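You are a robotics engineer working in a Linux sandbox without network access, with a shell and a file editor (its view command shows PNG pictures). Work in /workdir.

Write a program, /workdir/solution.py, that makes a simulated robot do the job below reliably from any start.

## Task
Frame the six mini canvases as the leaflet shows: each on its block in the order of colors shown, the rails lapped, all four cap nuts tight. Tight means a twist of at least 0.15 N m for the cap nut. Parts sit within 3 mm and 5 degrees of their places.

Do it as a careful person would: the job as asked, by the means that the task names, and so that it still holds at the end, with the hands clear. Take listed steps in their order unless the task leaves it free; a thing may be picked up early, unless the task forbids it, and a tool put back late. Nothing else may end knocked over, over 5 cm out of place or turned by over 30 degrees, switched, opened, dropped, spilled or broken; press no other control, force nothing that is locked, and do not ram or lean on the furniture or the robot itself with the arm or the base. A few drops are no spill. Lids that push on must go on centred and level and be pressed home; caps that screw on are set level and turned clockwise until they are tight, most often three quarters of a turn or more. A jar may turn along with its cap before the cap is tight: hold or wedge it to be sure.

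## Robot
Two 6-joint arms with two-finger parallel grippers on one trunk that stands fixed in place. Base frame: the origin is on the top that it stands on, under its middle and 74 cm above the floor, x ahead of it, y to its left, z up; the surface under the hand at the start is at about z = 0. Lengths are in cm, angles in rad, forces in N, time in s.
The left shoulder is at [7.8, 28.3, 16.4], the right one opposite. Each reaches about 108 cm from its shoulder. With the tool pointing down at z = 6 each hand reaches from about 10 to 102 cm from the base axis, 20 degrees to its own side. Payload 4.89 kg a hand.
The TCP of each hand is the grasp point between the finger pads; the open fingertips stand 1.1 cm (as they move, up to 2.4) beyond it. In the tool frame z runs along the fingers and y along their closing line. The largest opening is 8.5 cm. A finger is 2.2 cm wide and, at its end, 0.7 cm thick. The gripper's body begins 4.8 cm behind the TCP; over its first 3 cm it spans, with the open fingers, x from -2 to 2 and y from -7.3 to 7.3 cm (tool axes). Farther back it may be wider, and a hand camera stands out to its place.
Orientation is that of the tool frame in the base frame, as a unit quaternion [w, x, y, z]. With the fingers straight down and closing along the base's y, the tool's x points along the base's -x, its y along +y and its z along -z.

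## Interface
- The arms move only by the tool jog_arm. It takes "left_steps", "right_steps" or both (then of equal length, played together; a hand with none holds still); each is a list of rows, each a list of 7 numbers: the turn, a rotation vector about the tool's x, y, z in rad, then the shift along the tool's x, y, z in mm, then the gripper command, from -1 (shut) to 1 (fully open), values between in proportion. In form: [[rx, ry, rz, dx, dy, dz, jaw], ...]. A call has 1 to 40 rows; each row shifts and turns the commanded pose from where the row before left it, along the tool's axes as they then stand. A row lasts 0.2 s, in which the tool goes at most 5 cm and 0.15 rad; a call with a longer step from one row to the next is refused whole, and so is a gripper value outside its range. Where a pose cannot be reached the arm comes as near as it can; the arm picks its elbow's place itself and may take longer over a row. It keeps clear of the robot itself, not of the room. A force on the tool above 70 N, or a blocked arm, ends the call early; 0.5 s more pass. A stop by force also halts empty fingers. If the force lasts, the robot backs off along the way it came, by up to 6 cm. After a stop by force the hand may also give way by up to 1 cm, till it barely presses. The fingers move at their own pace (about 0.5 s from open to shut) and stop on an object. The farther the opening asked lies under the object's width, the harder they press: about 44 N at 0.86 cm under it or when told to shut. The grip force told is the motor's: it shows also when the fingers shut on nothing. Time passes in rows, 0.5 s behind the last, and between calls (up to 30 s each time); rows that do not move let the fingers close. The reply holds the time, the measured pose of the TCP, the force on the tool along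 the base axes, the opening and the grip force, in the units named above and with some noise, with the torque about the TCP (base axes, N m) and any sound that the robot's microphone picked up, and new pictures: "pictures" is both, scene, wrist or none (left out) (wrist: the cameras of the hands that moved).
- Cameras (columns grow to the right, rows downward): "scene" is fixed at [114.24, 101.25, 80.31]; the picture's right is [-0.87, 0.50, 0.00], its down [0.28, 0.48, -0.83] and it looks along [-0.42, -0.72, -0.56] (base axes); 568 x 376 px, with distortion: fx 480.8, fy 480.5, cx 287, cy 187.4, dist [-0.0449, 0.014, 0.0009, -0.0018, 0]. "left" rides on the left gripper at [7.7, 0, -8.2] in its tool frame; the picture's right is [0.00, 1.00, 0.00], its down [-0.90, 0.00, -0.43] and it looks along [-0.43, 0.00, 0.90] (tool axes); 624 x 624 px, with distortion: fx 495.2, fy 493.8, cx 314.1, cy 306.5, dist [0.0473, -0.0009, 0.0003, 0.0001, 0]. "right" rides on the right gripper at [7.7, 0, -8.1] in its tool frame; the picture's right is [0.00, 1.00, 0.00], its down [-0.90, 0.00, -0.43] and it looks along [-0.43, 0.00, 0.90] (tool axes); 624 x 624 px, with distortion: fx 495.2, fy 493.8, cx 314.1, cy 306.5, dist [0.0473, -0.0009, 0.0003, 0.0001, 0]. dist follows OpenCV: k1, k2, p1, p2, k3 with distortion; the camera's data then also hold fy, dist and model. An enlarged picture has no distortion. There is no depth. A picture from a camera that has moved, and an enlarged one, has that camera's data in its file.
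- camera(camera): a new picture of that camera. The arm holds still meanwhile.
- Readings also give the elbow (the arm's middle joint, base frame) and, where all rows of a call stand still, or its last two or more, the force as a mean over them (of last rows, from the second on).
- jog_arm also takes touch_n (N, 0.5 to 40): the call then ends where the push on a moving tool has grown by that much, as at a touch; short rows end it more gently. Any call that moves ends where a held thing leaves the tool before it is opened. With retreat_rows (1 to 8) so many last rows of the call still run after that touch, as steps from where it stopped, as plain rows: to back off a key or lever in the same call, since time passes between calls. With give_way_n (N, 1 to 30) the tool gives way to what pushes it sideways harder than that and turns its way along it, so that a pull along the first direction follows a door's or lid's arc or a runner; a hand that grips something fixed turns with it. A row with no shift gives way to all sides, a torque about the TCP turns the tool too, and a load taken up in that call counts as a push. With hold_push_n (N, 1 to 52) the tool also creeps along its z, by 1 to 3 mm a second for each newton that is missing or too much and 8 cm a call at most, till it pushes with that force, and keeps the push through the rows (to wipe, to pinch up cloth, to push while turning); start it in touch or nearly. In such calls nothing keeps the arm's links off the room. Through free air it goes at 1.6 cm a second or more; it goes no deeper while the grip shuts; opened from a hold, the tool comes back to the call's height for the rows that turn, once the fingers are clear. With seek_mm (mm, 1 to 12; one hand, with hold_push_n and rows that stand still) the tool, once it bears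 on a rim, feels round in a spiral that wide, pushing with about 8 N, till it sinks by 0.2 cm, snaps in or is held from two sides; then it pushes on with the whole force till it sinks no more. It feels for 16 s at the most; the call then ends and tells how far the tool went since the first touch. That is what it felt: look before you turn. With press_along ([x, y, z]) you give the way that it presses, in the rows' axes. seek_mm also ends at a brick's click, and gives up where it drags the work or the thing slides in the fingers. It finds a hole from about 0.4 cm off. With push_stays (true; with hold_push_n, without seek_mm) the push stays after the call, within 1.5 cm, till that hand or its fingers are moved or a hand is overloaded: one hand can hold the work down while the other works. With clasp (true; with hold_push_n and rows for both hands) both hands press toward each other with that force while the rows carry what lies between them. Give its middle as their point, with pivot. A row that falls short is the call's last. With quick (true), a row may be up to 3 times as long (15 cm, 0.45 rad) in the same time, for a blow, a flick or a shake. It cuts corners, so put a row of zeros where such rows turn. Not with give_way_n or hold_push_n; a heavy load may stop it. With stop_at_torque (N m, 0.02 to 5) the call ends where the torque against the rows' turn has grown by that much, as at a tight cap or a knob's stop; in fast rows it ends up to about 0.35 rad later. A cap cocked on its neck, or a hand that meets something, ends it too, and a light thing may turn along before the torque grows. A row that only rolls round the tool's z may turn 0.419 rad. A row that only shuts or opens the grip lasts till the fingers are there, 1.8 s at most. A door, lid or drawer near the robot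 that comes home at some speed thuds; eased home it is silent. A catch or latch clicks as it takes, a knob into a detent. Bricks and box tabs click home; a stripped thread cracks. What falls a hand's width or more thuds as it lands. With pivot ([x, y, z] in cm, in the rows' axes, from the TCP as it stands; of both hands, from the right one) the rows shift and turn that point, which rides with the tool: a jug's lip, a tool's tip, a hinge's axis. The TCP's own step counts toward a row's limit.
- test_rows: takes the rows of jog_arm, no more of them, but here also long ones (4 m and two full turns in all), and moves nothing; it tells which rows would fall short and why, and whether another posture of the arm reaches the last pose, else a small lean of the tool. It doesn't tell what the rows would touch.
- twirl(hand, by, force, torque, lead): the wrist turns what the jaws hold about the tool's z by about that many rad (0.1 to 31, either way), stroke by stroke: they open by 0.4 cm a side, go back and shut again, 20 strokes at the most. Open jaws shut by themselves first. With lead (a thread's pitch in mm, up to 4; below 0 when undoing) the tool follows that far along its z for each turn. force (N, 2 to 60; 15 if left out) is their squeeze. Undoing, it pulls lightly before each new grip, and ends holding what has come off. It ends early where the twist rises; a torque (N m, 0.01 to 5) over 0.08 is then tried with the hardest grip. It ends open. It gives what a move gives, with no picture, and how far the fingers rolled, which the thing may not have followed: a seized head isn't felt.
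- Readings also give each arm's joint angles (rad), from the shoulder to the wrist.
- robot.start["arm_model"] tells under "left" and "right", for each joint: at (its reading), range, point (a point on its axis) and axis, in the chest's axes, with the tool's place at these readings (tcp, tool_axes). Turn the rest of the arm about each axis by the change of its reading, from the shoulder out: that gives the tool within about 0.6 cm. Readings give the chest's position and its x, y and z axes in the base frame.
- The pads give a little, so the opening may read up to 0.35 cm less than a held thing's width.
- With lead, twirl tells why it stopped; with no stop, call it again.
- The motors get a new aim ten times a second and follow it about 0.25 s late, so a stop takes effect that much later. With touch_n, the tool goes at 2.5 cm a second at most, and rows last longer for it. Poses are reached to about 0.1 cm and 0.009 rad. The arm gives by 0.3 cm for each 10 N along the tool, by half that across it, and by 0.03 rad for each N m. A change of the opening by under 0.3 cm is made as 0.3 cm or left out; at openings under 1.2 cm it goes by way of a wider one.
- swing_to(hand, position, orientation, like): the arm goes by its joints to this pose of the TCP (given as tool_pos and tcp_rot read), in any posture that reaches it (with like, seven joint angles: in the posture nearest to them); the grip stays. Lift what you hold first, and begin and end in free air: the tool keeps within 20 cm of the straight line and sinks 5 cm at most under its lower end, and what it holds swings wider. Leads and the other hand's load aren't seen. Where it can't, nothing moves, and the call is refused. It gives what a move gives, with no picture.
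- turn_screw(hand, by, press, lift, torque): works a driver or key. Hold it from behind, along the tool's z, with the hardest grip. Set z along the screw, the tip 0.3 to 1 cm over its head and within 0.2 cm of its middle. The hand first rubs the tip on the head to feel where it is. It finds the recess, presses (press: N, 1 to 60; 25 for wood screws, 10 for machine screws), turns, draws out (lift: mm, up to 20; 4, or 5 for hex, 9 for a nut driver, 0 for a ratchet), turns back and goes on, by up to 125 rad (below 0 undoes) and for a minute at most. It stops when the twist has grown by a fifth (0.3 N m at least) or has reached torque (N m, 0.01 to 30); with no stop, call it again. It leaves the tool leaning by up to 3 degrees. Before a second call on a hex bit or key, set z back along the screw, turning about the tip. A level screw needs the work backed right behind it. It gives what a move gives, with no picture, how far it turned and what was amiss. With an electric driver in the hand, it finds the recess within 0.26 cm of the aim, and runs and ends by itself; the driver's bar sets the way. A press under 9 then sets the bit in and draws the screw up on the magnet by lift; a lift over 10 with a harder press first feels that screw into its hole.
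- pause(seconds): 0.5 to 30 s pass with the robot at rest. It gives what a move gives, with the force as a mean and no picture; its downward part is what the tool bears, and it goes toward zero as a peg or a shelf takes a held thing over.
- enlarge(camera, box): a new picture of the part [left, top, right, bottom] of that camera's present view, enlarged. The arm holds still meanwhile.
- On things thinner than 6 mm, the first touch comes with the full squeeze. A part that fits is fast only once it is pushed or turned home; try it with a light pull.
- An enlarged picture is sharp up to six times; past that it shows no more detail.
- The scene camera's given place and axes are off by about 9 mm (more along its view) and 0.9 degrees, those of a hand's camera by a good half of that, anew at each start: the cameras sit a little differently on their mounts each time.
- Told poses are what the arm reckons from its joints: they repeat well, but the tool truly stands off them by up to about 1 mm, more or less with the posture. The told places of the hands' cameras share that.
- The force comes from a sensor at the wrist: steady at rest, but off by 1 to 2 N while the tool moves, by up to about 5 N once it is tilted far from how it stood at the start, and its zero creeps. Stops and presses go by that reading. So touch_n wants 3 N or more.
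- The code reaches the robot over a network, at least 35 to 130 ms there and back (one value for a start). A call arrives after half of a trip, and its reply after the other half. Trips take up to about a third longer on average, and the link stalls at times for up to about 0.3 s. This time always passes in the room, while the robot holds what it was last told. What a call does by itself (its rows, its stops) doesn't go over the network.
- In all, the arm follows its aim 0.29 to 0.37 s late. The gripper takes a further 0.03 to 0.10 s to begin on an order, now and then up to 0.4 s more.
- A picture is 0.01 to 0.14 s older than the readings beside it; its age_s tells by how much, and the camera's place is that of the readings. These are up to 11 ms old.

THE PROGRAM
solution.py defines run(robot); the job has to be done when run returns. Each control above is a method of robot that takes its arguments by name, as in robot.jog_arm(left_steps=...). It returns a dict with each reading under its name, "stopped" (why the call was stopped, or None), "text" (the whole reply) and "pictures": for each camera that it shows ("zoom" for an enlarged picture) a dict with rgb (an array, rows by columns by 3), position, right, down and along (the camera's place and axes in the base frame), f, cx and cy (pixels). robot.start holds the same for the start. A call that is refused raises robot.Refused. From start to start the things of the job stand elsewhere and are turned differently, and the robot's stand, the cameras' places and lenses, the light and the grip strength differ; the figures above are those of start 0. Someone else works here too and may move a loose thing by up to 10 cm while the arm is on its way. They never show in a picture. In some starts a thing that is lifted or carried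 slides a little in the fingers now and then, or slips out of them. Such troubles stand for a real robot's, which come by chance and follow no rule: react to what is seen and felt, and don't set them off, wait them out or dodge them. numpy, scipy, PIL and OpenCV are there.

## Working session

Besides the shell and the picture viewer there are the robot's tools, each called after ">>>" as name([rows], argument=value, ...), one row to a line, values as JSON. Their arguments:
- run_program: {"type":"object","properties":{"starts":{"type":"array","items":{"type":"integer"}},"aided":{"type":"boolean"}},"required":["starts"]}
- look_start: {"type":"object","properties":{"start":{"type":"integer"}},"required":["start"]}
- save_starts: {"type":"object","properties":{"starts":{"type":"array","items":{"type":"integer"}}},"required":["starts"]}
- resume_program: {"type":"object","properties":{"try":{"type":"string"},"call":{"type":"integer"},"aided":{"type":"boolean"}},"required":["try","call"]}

Start 0 reads:
time: 0.0
left_tool_pos: [51.17, 34.3, 32.7]
left_tcp_rot: [0.0, 0.0, 1.0, 0.0]
left_wrist_force: [0.0, 0.0, 0.0]
left_ft_torque: [0.0, 0.0, 0.0]
left_gripper_width: 8.52
left_gripper_force: 0.0
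left_joint angles: [-0.127, -0.127, 0.0, 1.74, 1.614, 1.571, -0.127]
left_elbow: [0.79, 40.6, 58.62]
right_tool_pos: [54.89, -11.29, 26.59]
right_tcp_rot: [-0.001, -0.001, 1.0, 0.0]
right_wrist_force: [0.0, 0.0, 0.0]
right_ft_torque: [0.0, 0.0, 0.0]
right_gripper_width: 8.52
right_gripper_force: 0.0
right_joint angles: [0.326, 0.183, 0.0, 1.578, 1.759, 1.571, 0.326]
right_elbow: [13.11, -38.9, 58.2]
chest position: [-0.01, -0.01, 16.41]
chest axes: [[1.0, 0.0, 0.0], [0.0, 1.0, 0.0], [0.0, 0.0, 1.0]]
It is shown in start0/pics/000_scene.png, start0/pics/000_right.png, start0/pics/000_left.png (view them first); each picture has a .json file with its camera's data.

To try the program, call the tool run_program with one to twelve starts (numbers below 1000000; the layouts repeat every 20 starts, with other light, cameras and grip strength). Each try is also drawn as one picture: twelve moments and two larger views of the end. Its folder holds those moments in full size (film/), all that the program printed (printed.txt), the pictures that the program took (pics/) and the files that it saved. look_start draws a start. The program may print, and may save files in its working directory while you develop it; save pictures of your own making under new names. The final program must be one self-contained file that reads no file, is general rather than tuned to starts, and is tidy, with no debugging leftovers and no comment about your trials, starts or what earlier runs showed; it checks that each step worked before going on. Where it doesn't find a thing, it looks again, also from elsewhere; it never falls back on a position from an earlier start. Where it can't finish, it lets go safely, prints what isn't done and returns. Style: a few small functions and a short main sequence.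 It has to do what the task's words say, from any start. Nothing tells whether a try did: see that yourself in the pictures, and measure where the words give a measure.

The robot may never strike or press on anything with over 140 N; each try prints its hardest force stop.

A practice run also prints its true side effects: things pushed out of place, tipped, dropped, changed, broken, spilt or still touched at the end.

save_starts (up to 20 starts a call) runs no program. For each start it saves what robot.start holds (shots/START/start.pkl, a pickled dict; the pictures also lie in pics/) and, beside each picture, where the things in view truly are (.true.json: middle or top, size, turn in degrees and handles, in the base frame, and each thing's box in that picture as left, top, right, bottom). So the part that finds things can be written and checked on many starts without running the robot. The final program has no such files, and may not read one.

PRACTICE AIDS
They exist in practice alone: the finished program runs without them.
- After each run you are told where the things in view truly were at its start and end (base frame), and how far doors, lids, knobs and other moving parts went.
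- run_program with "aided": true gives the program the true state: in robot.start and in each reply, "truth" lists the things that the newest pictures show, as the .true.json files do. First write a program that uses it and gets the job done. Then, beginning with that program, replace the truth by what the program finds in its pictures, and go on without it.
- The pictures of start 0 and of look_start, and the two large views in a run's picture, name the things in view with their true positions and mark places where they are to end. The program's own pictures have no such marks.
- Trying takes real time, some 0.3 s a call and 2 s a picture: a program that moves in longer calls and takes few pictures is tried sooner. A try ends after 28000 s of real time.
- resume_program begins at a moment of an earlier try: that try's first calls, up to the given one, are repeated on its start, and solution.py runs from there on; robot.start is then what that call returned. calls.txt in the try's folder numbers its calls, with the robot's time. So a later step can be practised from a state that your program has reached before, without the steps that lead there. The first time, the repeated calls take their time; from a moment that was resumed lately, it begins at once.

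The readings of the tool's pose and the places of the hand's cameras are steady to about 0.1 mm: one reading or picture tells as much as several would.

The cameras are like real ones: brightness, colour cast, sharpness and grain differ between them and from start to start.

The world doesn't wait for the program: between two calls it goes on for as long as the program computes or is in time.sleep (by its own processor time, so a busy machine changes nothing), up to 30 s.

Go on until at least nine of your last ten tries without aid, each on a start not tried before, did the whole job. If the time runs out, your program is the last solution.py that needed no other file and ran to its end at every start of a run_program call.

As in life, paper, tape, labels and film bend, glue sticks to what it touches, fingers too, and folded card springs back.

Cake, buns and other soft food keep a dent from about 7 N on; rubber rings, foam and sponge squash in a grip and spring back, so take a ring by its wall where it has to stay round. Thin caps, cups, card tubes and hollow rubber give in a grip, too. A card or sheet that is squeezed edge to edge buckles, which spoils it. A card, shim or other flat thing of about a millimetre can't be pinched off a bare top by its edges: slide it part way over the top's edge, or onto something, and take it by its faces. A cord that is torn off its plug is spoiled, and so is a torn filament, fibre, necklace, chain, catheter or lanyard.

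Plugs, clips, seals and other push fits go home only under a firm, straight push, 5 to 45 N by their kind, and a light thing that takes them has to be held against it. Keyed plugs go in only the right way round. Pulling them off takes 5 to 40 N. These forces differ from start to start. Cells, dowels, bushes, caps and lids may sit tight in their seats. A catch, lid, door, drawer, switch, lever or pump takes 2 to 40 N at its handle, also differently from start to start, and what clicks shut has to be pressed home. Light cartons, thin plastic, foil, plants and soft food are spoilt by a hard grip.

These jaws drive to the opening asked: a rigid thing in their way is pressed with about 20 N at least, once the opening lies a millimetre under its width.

```bash
cd /workdir; ls -laR . | head -50; cat start0/pics/*.json; nproc; free -g; python3 -c "import cv2, numpy, scipy, sys; print(cv2.__version__, numpy.__version__, scipy.__version__, sys.version)"
```

```text
.:
total 16
drwxr-xr-x  4 agent agent 4096 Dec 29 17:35 .
drwxr-xr-x 22 root  root  4096 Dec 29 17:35 ..
drwxr-xr-x  2 agent agent 4096 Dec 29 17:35 pics
drwxr-xr-x  3 agent agent 4096 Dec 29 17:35 start0

./pics:
total 8
drwxr-xr-x 2 agent agent 4096 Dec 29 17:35 .
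drwxr-xr-x 4 agent agent 4096 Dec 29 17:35 ..

./start0:
total 12
drwxr-xr-x 3 agent agent 4096 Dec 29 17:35 .
drwxr-xr-x 4 agent agent 4096 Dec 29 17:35 ..
drwxr-xr-x 2 agent agent 4096 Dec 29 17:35 pics

./start0/pics:
total 1144
drwxr-xr-x 2 agent agent   4096 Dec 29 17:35 .
drwxr-xr-x 3 agent agent   4096 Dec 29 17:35 ..
-rw-r--r-- 1 agent agent    268 Jan  1  1970 000_left.json
-rw-r--r-- 1 agent agent 421544 Jan  1  1970 000_left.png
-rw-r--r-- 1 agent agent    269 Jan  1  1970 000_right.json
-rw-r--r-- 1 agent agent 410536 Jan  1  1970 000_right.png
-rw-r--r-- 1 agent agent    275 Jan  1  1970 000_scene.json
-rw-r--r-- 1 agent agent 315375 Jan  1  1970 000_scene.png
{"position": [43.48, 34.3, 40.68], "right": [-0.0005, 1.0, -0.0002], "down": [0.9018, 0.0006, 0.4322], "along": [0.4322, -0.0, -0.9018], "f": 495.2, "cx": 314.1, "cy": 306.5, "fy": 493.8, "dist": [0.0473, -0.0009, 0.0003, 0.0001, 0], "model": "radial", "age_s": 0.041}{"position": [47.28, -11.26, 34.79], "right": [-0.002, 1.0, -0.0005], "down": [0.9025, 0.002, 0.4307], "along": [0.4307, 0.0003, -0.9025], "f": 495.2, "cx": 314.1, "cy": 306.5, "fy": 493.8, "dist": [0.0473, -0.0009, 0.0003, 0.0001, 0], "model": "radial", "age_s": 0.04}{"position": [114.24, 101.25, 80.31], "right": [-0.8659, 0.5001, 0.0], "down": [0.2779, 0.4812, -0.8314], "along": [-0.4158, -0.7199, -0.5557], "f": 480.8, "cx": 287.0, "cy": 187.4, "fy": 480.5, "dist": [-0.0449, 0.014, 0.0009, -0.0018, 0], "model": "radial", "age_s": 0.048}2
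               total        used        free      shared  buff/cache   available
Mem:               3           0           3           0           0           3
Swap:              0           0           0
4.12.0 2.3.5 1.16.1 3.13.15 (main, Aug  5 2026, 12:25:43) [GCC 15.3.0]
```

View /workdir/start0/pics/000_scene.png

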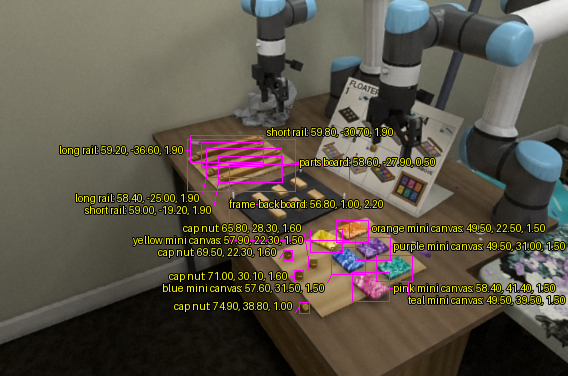

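View /workdir/start0/pics/000_right.png

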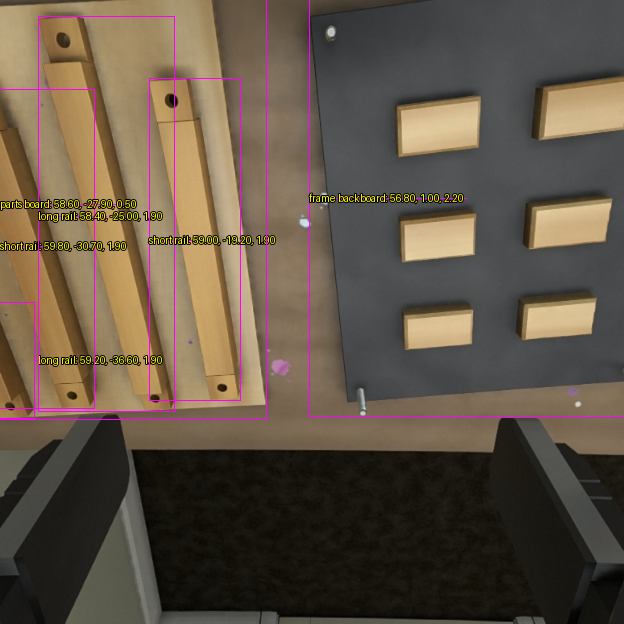

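View /workdir/start0/pics/000_left.png

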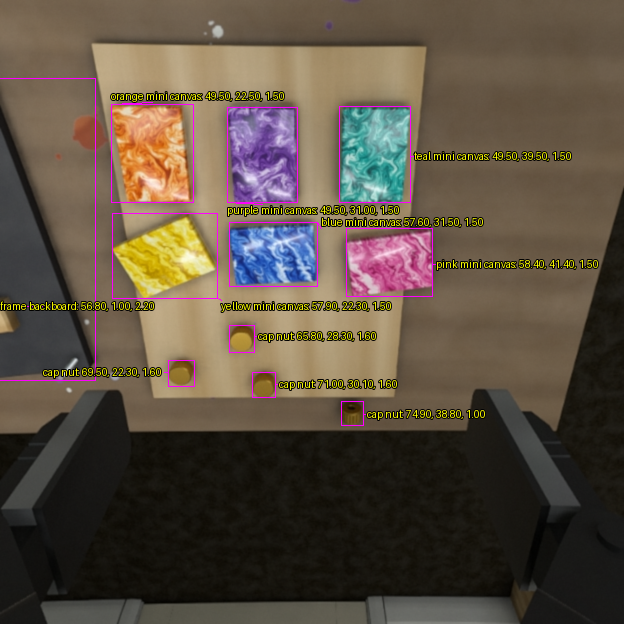

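>>> save_starts(starts=[0,1,2,3,4,5,6,7,8,9,10,11,12,13,14,15,16,17,18,19])

```text
shots/0: start.pkl, pics/000_scene.true.json, pics/000_right.true.json, pics/000_left.true.json
shots/1: start.pkl, pics/000_scene.true.json, pics/000_right.true.json, pics/000_left.true.json
shots/2: start.pkl, pics/000_scene.true.json, pics/000_right.true.json, pics/000_left.true.json
shots/3: start.pkl, pics/000_scene.true.json, pics/000_right.true.json, pics/000_left.true.json
shots/4: start.pkl, pics/000_scene.true.json, pics/000_right.true.json, pics/000_left.true.json
shots/5: start.pkl, pics/000_scene.true.json, pics/000_right.true.json, pics/000_left.true.json
shots/6: start.pkl, pics/000_scene.true.json, pics/000_right.true.json, pics/000_left.true.json
shots/7: start.pkl, pics/000_scene.true.json, pics/000_right.true.json, pics/000_left.true.json
shots/8: start.pkl, pics/000_scene.true.json, pics/000_right.true.json, pics/000_left.true.json
shots/9: start.pkl, pics/000_scene.true.json, pics/000_right.true.json, pics/000_left.true.json
shots/10: start.pkl, pics/000_scene.true.json, pics/000_right.true.json, pics/000_left.true.json
shots/11: start.pkl, pics/000_scene.true.json, pics/000_right.true.json, pics/000_left.true.json
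shots/12: start.pkl, pics/000_scene.true.json, pics/000_right.true.json, pics/000_left.true.json
shots/13: start.pkl, pics/000_scene.true.json, pics/000_right.true.json, pics/000_left.true.json
shots/14: start.pkl, pics/000_scene.true.json, pics/000_right.true.json, pics/000_left.true.json
shots/15: start.pkl, pics/000_scene.true.json, pics/000_right.true.json, pics/000_left.true.json
shots/16: start.pkl, pics/000_scene.true.json, pics/000_right.true.json, pics/000_left.true.json
shots/17: start.pkl, pics/000_scene.true.json, pics/000_right.true.json, pics/000_left.true.json
shots/18: start.pkl, pics/000_scene.true.json, pics/000_right.true.json, pics/000_left.true.json
shots/19: start.pkl, pics/000_scene.true.json, pics/000_right.true.json, pics/000_left.true.json
```

```bash
cd /workdir; ls -R shots/0; cat shots/0/pics/000_scene.true.json; echo; python3 -c "
import pickle, pprint
d=pickle.load(open('shots/0/start.pkl','rb'))
for k,v in d.items():
    if k=='pictures':
        for c,p in v.items(): print(c,{a:(b if a!='rgb' else b.shape) for a,b in p.items()})
    else: print(k, v)
"
```

```text
shots/0:
pics
start.pkl

shots/0/pics:
000_left.json
000_left.png
000_left.true.json
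000_right.json
000_right.png
000_right.true.json
000_scene.json
000_scene.png
000_scene.true.json
{"time_s": 0.0, "things": [{"name": "frame backboard", "centre": [56.8, 1.0, 2.2], "size": [27.4, 22.6, 4.3], "yaw": -174.0, "tilt": 0, "foot_top_z": [0.0, 4.3], "box": [229, 164, 349, 240]}, {"name": "long rail", "centre": [59.2, -36.6, 1.9], "size": [27.4, 2.2, 2.0], "yaw": -176.0, "tilt": 0, "foot_top_z": [0.9, 2.9], "box": [190, 135, 263, 162]}, {"name": "short rail", "centre": [59.8, -30.7, 1.9], "size": [22.6, 2.2, 2.0], "yaw": -176.0, "tilt": 0, "foot_top_z": [0.9, 2.9], "box": [201, 142, 263, 166]}, {"name": "long rail", "centre": [58.4, -25.0, 1.9], "size": [27.4, 2.2, 2.0], "yaw": -176.0, "tilt": 0, "foot_top_z": [0.9, 2.9], "box": [206, 148, 281, 177]}, {"name": "short rail", "centre": [59.0, -19.2, 1.9], "size": [22.6, 2.2, 2.0], "yaw": -176.0, "tilt": 0, "foot_top_z": [0.9, 2.9], "box": [218, 156, 282, 182]}, {"name": "purple mini canvas", "centre": [49.5, 31.0, 1.5], "size": [5.0, 7.0, 1.2], "yaw": 90.0, "tilt": 0, "foot_top_z": [0.9, 2.1], "box": [355, 237, 390, 260]}, {"name": "pink mini canvas", "centre": [58.4, 41.4, 1.5], "size": [5.0, 7.0, 1.2], "yaw": 8.0, "tilt": 0, "foot_top_z": [0.9, 2.1], "box": [352, 272, 389, 301]}, {"name": "orange mini canvas", "centre": [49.5, 22.5, 1.5], "size": [5.0, 7.0, 1.2], "yaw": 90.0, "tilt": 0, "foot_top_z": [0.9, 2.1], "box": [336, 220, 368, 242]}, {"name": "yellow mini canvas", "centre": [57.9, 22.3, 1.5], "size": [5.0, 7.0, 1.2], "yaw": -157.0, "tilt": 0, "foot_top_z": [0.9, 2.1], "box": [310, 229, 342, 252]}, {"name": "teal mini canvas", "centre": [49.5, 39.5, 1.5], "size": [5.0, 7.0, 1.2], "yaw": 90.0, "tilt": 0, "foot_top_z": [0.9, 2.1], "box": [376, 255, 412, 281]}, {"name": "blue mini canvas", "centre": [57.6, 31.5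, 1.5], "size": [5.0, 7.0, 1.2], "yaw": 3.0, "tilt": 0, "foot_top_z": [0.9, 2.1], "box": [331, 247, 365, 274]}, {"name": "cap nut", "centre": [69.5, 22.3, 1.6], "size": [2.1, 2.0, 1.4], "yaw": 90.0, "tilt": 0, "foot_top_z": [0.9, 2.3], "box": [283, 250, 292, 260]}, {"name": "cap nut", "centre": [65.8, 28.3, 1.6], "size": [2.1, 2.0, 1.4], "yaw": 125.0, "tilt": 0, "foot_top_z": [0.9, 2.3], "box": [308, 259, 317, 269]}, {"name": "cap nut", "centre": [71.0, 30.1, 1.6], "size": [2.1, 2.0, 1.4], "yaw": 101.0, "tilt": 0, "foot_top_z": [0.9, 2.3], "box": [294, 270, 303, 281]}, {"name": "cap nut", "centre": [74.9, 38.8, 1.0], "size": [2.1, 2.0, 1.4], "yaw": 91.0, "tilt": 90, "foot_top_z": [-0.4, 2.4], "box": [299, 302, 309, 313]}, {"name": "parts board", "centre": [58.6, -27.9, 0.5], "size": [23.0, 29.0, 0.9], "yaw": 94.0, "tilt": 0, "foot_top_z": [0.0, 0.9], "box": [187, 139, 295, 191]}]}
stopped None
text time: 0.0
left_tool_pos: [51.17, 34.3, 32.7]
left_tcp_rot: [0.0, 0.0, 1.0, 0.0]
left_wrist_force: [0.0, 0.0, 0.0]
left_ft_torque: [0.0, 0.0, 0.0]
left_gripper_width: 8.52
left_gripper_force: 0.0
left_joint angles: [-0.127, -0.127, 0.0, 1.74, 1.614, 1.571, -0.127]
left_elbow: [0.79, 40.6, 58.62]
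right_tool_pos: [54.89, -11.29, 26.59]
right_tcp_rot: [-0.001, -0.001, 1.0, 0.0]
right_wrist_force: [0.0, 0.0, 0.0]
right_ft_torque: [0.0, 0.0, 0.0]
right_gripper_width: 8.52
right_gripper_force: 0.0
right_joint angles: [0.326, 0.183, 0.0, 1.578, 1.759, 1.571, 0.326]
right_elbow: [13.11, -38.9, 58.2]
chest position: [-0.01, -0.01, 16.41]
chest axes: [[1.0, 0.0, 0.0], [0.0, 1.0, 0.0], [0.0, 0.0, 1.0]]
time 0.0
left_tool_pos [51.17, 34.3, 32.7]
left_tcp_rot [0.0, 0.0, 1.0, 0.0]
left_wrist_force [0.0, 0.0, 0.0]
left_ft_torque [0.0, 0.0, 0.0]
left_gripper_width 8.52
left_gripper_force 0.0
left_joint angles [-0.127, -0.127, 0.0, 1.74, 1.614, 1.571, -0.127]
left_elbow [0.79, 40.6, 58.62]
right_tool_pos [54.89, -11.29, 26.59]
right_tcp_rot [-0.001, -0.001, 1.0, 0.0]
right_wrist_force [0.0, 0.0, 0.0]
right_ft_torque [0.0, 0.0, 0.0]
right_gripper_width 8.52
right_gripper_force 0.0
right_joint angles [0.326, 0.183, 0.0, 1.578, 1.759, 1.571, 0.326]
right_elbow [13.11, -38.9, 58.2]
chest position [-0.01, -0.01, 16.41]
chest axes [[1.0, 0.0, 0.0], [0.0, 1.0, 0.0], [0.0, 0.0, 1.0]]
scene {'position': array([114.24, 101.25,  80.31]), 'right': array([-0.8659,  0.5001,  0.    ]), 'down': array([ 0.2779,  0.4812, -0.8314]), 'along': array([-0.4158, -0.7199, -0.5557]), 'f': 480.8, 'cx': 287.0, 'cy': 187.4, 'fy': 480.5, 'dist': array([-0.0449,  0.014 ,  0.0009, -0.0018,  0.    ]), 'model': 'radial', 'age_s': 0.048, 'rgb': (376, 568, 3)}
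right {'position': array([ 47.28, -11.26,  34.79]), 'right': array([-2.e-03,  1.e+00, -5.e-04]), 'down': array([0.9025, 0.002 , 0.4307]), 'along': array([ 4.307e-01,  3.000e-04, -9.025e-01]), 'f': 495.2, 'cx': 314.1, 'cy': 306.5, 'fy': 493.8, 'dist': array([ 0.0473, -0.0009,  0.0003,  0.0001,  0.    ]), 'model': 'radial', 'age_s': 0.04, 'rgb': (624, 624, 3)}
left {'position': array([43.48, 34.3 , 40.68]), 'right': array([-5.e-04,  1.e+00, -2.e-04]), 'down': array([9.018e-01, 6.000e-04, 4.322e-01]), 'along': array([ 0.4322, -0.    , -0.9018]), 'f': 495.2, 'cx': 314.1, 'cy': 306.5, 'fy': 493.8, 'dist': array([ 0.0473, -0.0009,  0.0003,  0.0001,  0.    ]), 'model': 'radial', 'age_s': 0.041, 'rgb': (624, 624, 3)}
arm_model {'left': {'at': [-0.12793, -0.12671, 0.0, 1.74027, 1.61356, 1.57062, -0.12811], 'range': [[-2.96706, 2.96706], [-1.65806, 1.95477], [0.0, 0.0], [0.03491, 2.86234], [-1.15192, 4.76475], [-2.96706, 2.96706], [-3.05433, 3.05433]], 'point': [[6.0, 42.0, 0.0], [7.76, 28.31, 0.0], [7.76, 28.31, 0.0], [0.76, 40.62, 42.16], [39.61, 45.62, 40.49], [41.23, 33.02, 40.49], [51.15, 34.3, 30.49]], 'axis': [[0.0, 0.0, -1.0], [-0.1276, 0.9918, 0.0], [0.0, 0.0, 0.0], [-0.1276, 0.9918, 0.0], [0.1276, -0.9918, 0.0], [0.9918, 0.1276, 0.0001], [-0.0001, 0.0001, 1.0]], 'slides': [False, False, False, False, False, False, False], 'tcp': [51.15, 34.3, 16.28], 'tool_axes': [[-1.0, 0.0002, -0.0001], [0.0002, 1.0, -0.0001], [0.0001, -0.0001, -1.0]]}, 'right': {'at': [0.3269, 0.18239, 0.0, 1.57795, 1.75877, 1.57062, 0.32568], 'range': [[-2.96706, 2.96706], [-1.65806, 1.95477], [0.0, 0.0], [0.03491, 2.86234], [-1.15192, 4.76475], [-2.96706, 2.96706], [-3.05433, 3.05433]], 'point': [[6.0, -42.0, 0.0], [1.57, -28.93, 0.0], [1.57, -28.93, 0.0], [13.08, -38.86, 41.8], [49.54, -26.5, 34.41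], [45.46, -14.47, 34.41], [54.91, -11.26, 24.39]], 'axis': [[0.0, 0.0, 1.0], [-0.3212, 0.947, 0.0], [0.0, 0.0, 0.0], [-0.3212, 0.947, 0.0], [0.3212, -0.947, 0.0], [-0.947, -0.3212, 0.0017], [-0.0016, -0.0003, -1.0]], 'slides': [False, False, False, False, False, False, False], 'tcp': [54.89, -11.27, 10.19], 'tool_axes': [[-1.0, -0.0012, 0.0016], [-0.0012, 1.0, -0.0003], [-0.0016, -0.0003, -1.0]]}}
```

```bash
cd /workdir; mkdir -p dev; python3 -c "
import json
for s in range(20):
    seen={}
    print('== start',s)
    L=[]
    for c in ['scene','left','right']:
        for t in json.load(open(f'shots/{s}/pics/000_{c}.true.json'))['things']:
            k=(t['name'],tuple(t['centre']))
            if k not in seen:
                seen[k]=1
                L.append(t)
    for t in L: print('  ',t['name'],t['centre'],t['size'],t['yaw'],t['tilt'],{k:v for k,v in t.items() if k not in ('name','centre','size','yaw','tilt','box','foot_top_z')} or '')
" > dev/truth.txt; head -130 dev/truth.txt
python3 -c "
import cv2, numpy as np
for g in range(4):
    ims=[cv2.imread(f'shots/{s}/pics/000_scene.png') for s in range(g*6,min(20,g*6+6))]
    while len(ims)<6: ims.append(np.zeros_like(ims[0]))
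    ims=[cv2.resize(i,(852,564)) for i in ims]
    cv2.imwrite(f'dev/scenes{g}.png',np.vstack([np.hstack(ims[i:i+2]) for i in (0,2,4)]))
"
```

```text
== start 0
   frame backboard [56.8, 1.0, 2.2] [27.4, 22.6, 4.3] -174.0 0 
   long rail [59.2, -36.6, 1.9] [27.4, 2.2, 2.0] -176.0 0 
   short rail [59.8, -30.7, 1.9] [22.6, 2.2, 2.0] -176.0 0 
   long rail [58.4, -25.0, 1.9] [27.4, 2.2, 2.0] -176.0 0 
   short rail [59.0, -19.2, 1.9] [22.6, 2.2, 2.0] -176.0 0 
   purple mini canvas [49.5, 31.0, 1.5] [5.0, 7.0, 1.2] 90.0 0 
   pink mini canvas [58.4, 41.4, 1.5] [5.0, 7.0, 1.2] 8.0 0 
   orange mini canvas [49.5, 22.5, 1.5] [5.0, 7.0, 1.2] 90.0 0 
   yellow mini canvas [57.9, 22.3, 1.5] [5.0, 7.0, 1.2] -157.0 0 
   teal mini canvas [49.5, 39.5, 1.5] [5.0, 7.0, 1.2] 90.0 0 
   blue mini canvas [57.6, 31.5, 1.5] [5.0, 7.0, 1.2] 3.0 0 
   cap nut [69.5, 22.3, 1.6] [2.1, 2.0, 1.4] 90.0 0 
   cap nut [65.8, 28.3, 1.6] [2.1, 2.0, 1.4] 125.0 0 
   cap nut [71.0, 30.1, 1.6] [2.1, 2.0, 1.4] 101.0 0 
   cap nut [74.9, 38.8, 1.0] [2.1, 2.0, 1.4] 91.0 90 
   parts board [58.6, -27.9, 0.5] [23.0, 29.0, 0.9] 94.0 0 
== start 1
   frame backboard [50.2, 0.6, 2.2] [27.4, 22.6, 4.3] -12.0 0 
   long rail [49.3, -37.6, 1.9] [27.4, 2.2, 2.0] 170.0 0 
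   short rail [51.3, -32.1, 1.9] [22.6, 2.2, 2.0] 170.0 0 
   long rail [51.3, -26.2, 1.9] [27.4, 2.2, 2.0] 170.0 0 
   short rail [48.0, -20.1, 1.9] [22.6, 2.2, 2.0] -12.0 0 
   purple mini canvas [44.5, 31.0, 1.5] [5.0, 7.0, 1.2] 90.0 0 
   pink mini canvas [55.5, 39.5, 1.5] [5.0, 7.0, 1.2] 90.0 0 
   orange mini canvas [46.7, 20.1, 1.5] [5.0, 7.0, 1.2] -18.0 0 
   yellow mini canvas [58.7, 19.4, 1.5] [5.0, 7.0, 1.2] -91.0 0 
   teal mini canvas [44.5, 39.5, 1.5] [5.0, 7.0, 1.2] 90.0 0 
   blue mini canvas [54.0, 30.7, 1.5] [5.0, 7.0, 1.2] 175.0 0 
   cap nut [67.6, 35.8, 1.6] [2.1, 2.0, 1.4] 93.0 0 
   cap nut [69.9, 24.0, 1.0] [2.1, 2.0, 1.4] 85.0 90 
   cap nut [62.4, 30.1, 1.6] [2.1, 2.0, 1.4] -66.0 0 
   cap nut [59.9, 34.3, 1.6] [2.1, 2.0, 1.4] 125.0 0 
   parts board [50.8, -29.1, 0.5] [23.0, 29.0, 0.9] 80.0 0 
== start 2
   frame backboard [58.5, 0.1, 2.2] [27.4, 22.6, 4.3] 77.0 0 
   long rail [54.6, -40.0, 1.9] [27.4, 2.2, 2.0] -180.0 0 
   short rail [57.7, -33.1, 1.9] [22.6, 2.2, 2.0] -179.0 0 
   long rail [56.6, -27.3, 1.9] [27.4, 2.2, 2.0] -179.0 0 
   short rail [57.5, -21.5, 1.9] [22.6, 2.2, 2.0] -179.0 0 
   purple mini canvas [44.5, 31.0, 1.5] [5.0, 7.0, 1.2] 90.0 0 
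   pink mini canvas [55.5, 39.5, 1.5] [5.0, 7.0, 1.2] 90.0 0 
   orange mini canvas [45.7, 20.7, 1.5] [5.0, 7.0, 1.2] -178.0 0 
   yellow mini canvas [55.5, 22.5, 1.5] [5.0, 7.0, 1.2] 90.0 0 
   teal mini canvas [46.6, 38.8, 1.5] [5.0, 7.0, 1.2] -80.0 0 
   blue mini canvas [56.9, 30.8, 1.5] [5.0, 7.0, 1.2] -176.0 0 
   cap nut [66.1, 17.1, 1.0] [2.1, 2.0, 1.4] -5.0 90 
   cap nut [64.5, 28.1, 1.6] [2.1, 2.0, 1.4] 90.0 0 
   cap nut [62.1, 20.9, 1.6] [2.1, 2.0, 1.4] 164.0 0 
   cap nut [63.8, 38.1, 1.6] [2.1, 2.0, 1.4] -153.0 0 
   parts board [56.6, -30.2, 0.5] [23.0, 29.0, 0.9] 91.0 0 
== start 3
   frame backboard [47.6, 3.5, 2.2] [27.4, 22.6, 4.3] 90.0 0 
   long rail [48.9, -39.3, 1.9] [27.4, 2.2, 2.0] -9.0 0 
   short rail [54.2, -32.3, 1.9] [22.6, 2.2, 2.0] 177.0 0 
   long rail [53.5, -26.5, 1.9] [27.4, 2.2, 2.0] 177.0 0 
   short rail [54.8, -15.1, 1.1] [22.6, 2.2, 2.0] -5.0 90 
   pink mini canvas [55.5, 39.5, 1.5] [5.0, 7.0, 1.2] 90.0 0 
   orange mini canvas [46.4, 23.4, 1.5] [5.0, 7.0, 1.2] 91.0 0 
   yellow mini canvas [55.5, 22.5, 1.5] [5.0, 7.0, 1.2] 90.0 0 
   teal mini canvas [44.5, 39.5, 1.5] [5.0, 7.0, 1.2] 90.0 0 
   blue mini canvas [55.5, 31.0, 1.5] [5.0, 7.0, 1.2] 90.0 0 
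   cap nut [64.5, 22.3, 1.6] [2.1, 2.0, 1.4] 90.0 0 
   cap nut [70.0, 22.0, 1.0] [2.1, 2.0, 1.4] -92.0 90 
   cap nut [66.4, 36.4, 1.6] [2.1, 2.0, 1.4] 143.0 0 
   cap nut [63.6, 26.2, 1.6] [2.1, 2.0, 1.4] 68.0 0 
   parts board [52.5, 31.0, 0.5] [24.0, 31.0, 0.9] 90.0 0 
   parts board [53.3, -29.4, 0.5] [23.0, 29.0, 0.9] 87.0 0 
== start 4
   frame backboard [50.2, 0.1, 2.2] [27.4, 22.6, 4.3] 92.0 0 
   long rail [49.7, -37.2, 1.9] [27.4, 2.2, 2.0] 179.0 0 
   short rail [46.5, -33.5, 1.9] [22.6, 2.2, 2.0] 180.0 0 
   long rail [50.0, -25.6, 1.9] [27.4, 2.2, 2.0] 179.0 0 
   short rail [51.1, -19.8, 1.9] [22.6, 2.2, 2.0] 179.0 0 
   purple mini canvas [47.2, 31.4, 1.5] [5.0, 7.0, 1.2] 172.0 0 
   pink mini canvas [54.7, 40.7, 1.5] [5.0, 7.0, 1.2] -53.0 0 
   orange mini canvas [50.6, 20.5, 1.5] [5.0, 7.0, 1.2] 26.0 0 
   yellow mini canvas [61.3, 23.1, 1.5] [5.0, 7.0, 1.2] 74.0 0 
   teal mini canvas [44.5, 39.5, 1.5] [5.0, 7.0, 1.2] 90.0 0 
   blue mini canvas [55.5, 31.0, 1.5] [5.0, 7.0, 1.2] 90.0 0 
   cap nut [69.8, 34.8, 1.0] [2.1, 2.0, 1.4] 99.0 90 
   cap nut [65.5, 29.6, 1.6] [2.1, 2.0, 1.4] -80.0 0 
   cap nut [67.4, 39.2, 1.6] [2.1, 2.0, 1.4] -51.0 0 
   cap nut [62.3, 40.5, 1.6] [2.1, 2.0, 1.4] 35.0 0 
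   parts board [52.5, 31.0, 0.5] [24.0, 31.0, 0.9] 90.0 0 
== start 5
   frame backboard [53.9, -4.0, 2.2] [27.4, 22.6, 4.3] 1.0 0 
   long rail [54.2, -39.0, 1.9] [27.4, 2.2, 2.0] 176.0 0 
   short rail [55.6, -33.2, 1.9] [22.6, 2.2, 2.0] 176.0 0 
   long rail [59.5, -27.5, 1.9] [27.4, 2.2, 2.0] 170.0 0 
   short rail [56.5, -21.7, 1.9] [22.6, 2.2, 2.0] 176.0 0 
   purple mini canvas [49.5, 31.0, 1.5] [5.0, 7.0, 1.2] 90.0 0 
   pink mini canvas [60.5, 39.5, 1.5] [5.0, 7.0, 1.2] 90.0 0 
   orange mini canvas [50.7, 22.2, 1.5] [5.0, 7.0, 1.2] 106.0 0 
   yellow mini canvas [60.5, 22.5, 1.5] [5.0, 7.0, 1.2] 90.0 0 
   teal mini canvas [49.5, 39.5, 1.5] [5.0, 7.0, 1.2] 90.0 0 
   blue mini canvas [60.5, 31.0, 1.5] [5.0, 7.0, 1.2] 90.0 0 
   cap nut [74.5, 18.2, 1.0] [2.1, 2.0, 1.4] 58.0 90 
   cap nut [74.8, 27.2, 1.0] [2.1, 2.0, 1.4] 83.0 90 
   cap nut [67.2, 26.8, 1.6] [2.1, 2.0, 1.4] 76.0 0 
   cap nut [67.2, 41.0, 1.6] [2.1, 2.0, 1.4] -144.0 0 
   parts board [57.5, 31.0, 0.5] [24.0, 31.0, 0.9] 90.0 0 
== start 6
   frame backboard [52.7, 5.9, 2.2] [27.4, 22.6, 4.3] -158.0 0 
   long rail [54.4, -33.4, 1.9] [27.4, 2.2, 2.0] 179.0 0 
   short rail [53.0, -25.3, 1.9] [22.6, 2.2, 2.0] -2.0 0 
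   long rail [54.6, -21.8, 1.9] [27.4, 2.2, 2.0] 179.0 0 
   short rail [55.7, -16.0, 1.9] [22.6, 2.2, 2.0] 179.0 0 
   purple mini canvas [44.5, 36.0, 1.5] [5.0, 7.0, 1.2] 90.0 0 
   pink mini canvas [57.5, 43.3, 1.5] [5.0, 7.0, 1.2] -91.0 0 
   orange mini canvas [46.0, 29.4, 1.5] [5.0, 7.0, 1.2] -97.0 0 
   yellow mini canvas [58.8, 28.0, 1.5] [5.0, 7.0, 1.2] 14.0 0 
   teal mini canvas [44.9, 45.4, 1.5] [5.0, 7.0, 1.2] -134.0 0 
   blue mini canvas [55.5, 36.0, 1.5] [5.0, 7.0, 1.2] 90.0 0 
   cap nut [64.5, 27.3, 1.6] [2.1, 2.0, 1.4] 90.0 0 
   cap nut [66.8, 32.6, 1.6] [2.1, 2.0, 1.4] 161.0 0 
   cap nut [52.7, 28.5, 1.6] [2.1, 2.0, 1.4] 29.0 0 
   cap nut [66.5, 43.1, 1.6] [2.1, 2.0, 1.4] -117.0 0 
   leaflet [22.5, -2.2, 13.3] [42.0, 19.3, 26.5] 86.0 0 
== start 7
   frame backboard [65.9, 3.9, 2.2] [27.4, 22.6, 4.3] -91.0 0 
   long rail [58.7, -34.7, 1.9] [27.4, 2.2, 2.0] -175.0 0 
   short rail [58.7, -26.2, 1.9] [22.6, 2.2, 2.0] -179.0 0 
   long rail [59.8, -20.4, 1.9] [27.4, 2.2, 2.0] 10.0 0 
   short rail [58.5, -14.6, 1.9] [22.6, 2.2, 2.0] -179.0 0 
   purple mini canvas [49.5, 36.0, 1.5] [5.0, 7.0, 1.2] 90.0 0 
   pink mini canvas [63.1, 44.9, 1.5] [5.0, 7.0, 1.2] -97.0 0 
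   orange mini canvas [49.5, 24.4, 1.5] [5.0, 7.0, 1.2] 147.0 0 
   yellow mini canvas [60.5, 27.5, 1.5] [5.0, 7.0, 1.2] 90.0 0 
   teal mini canvas [50.8, 46.3, 1.5] [5.0, 7.0, 1.2] 47.0 0 
```

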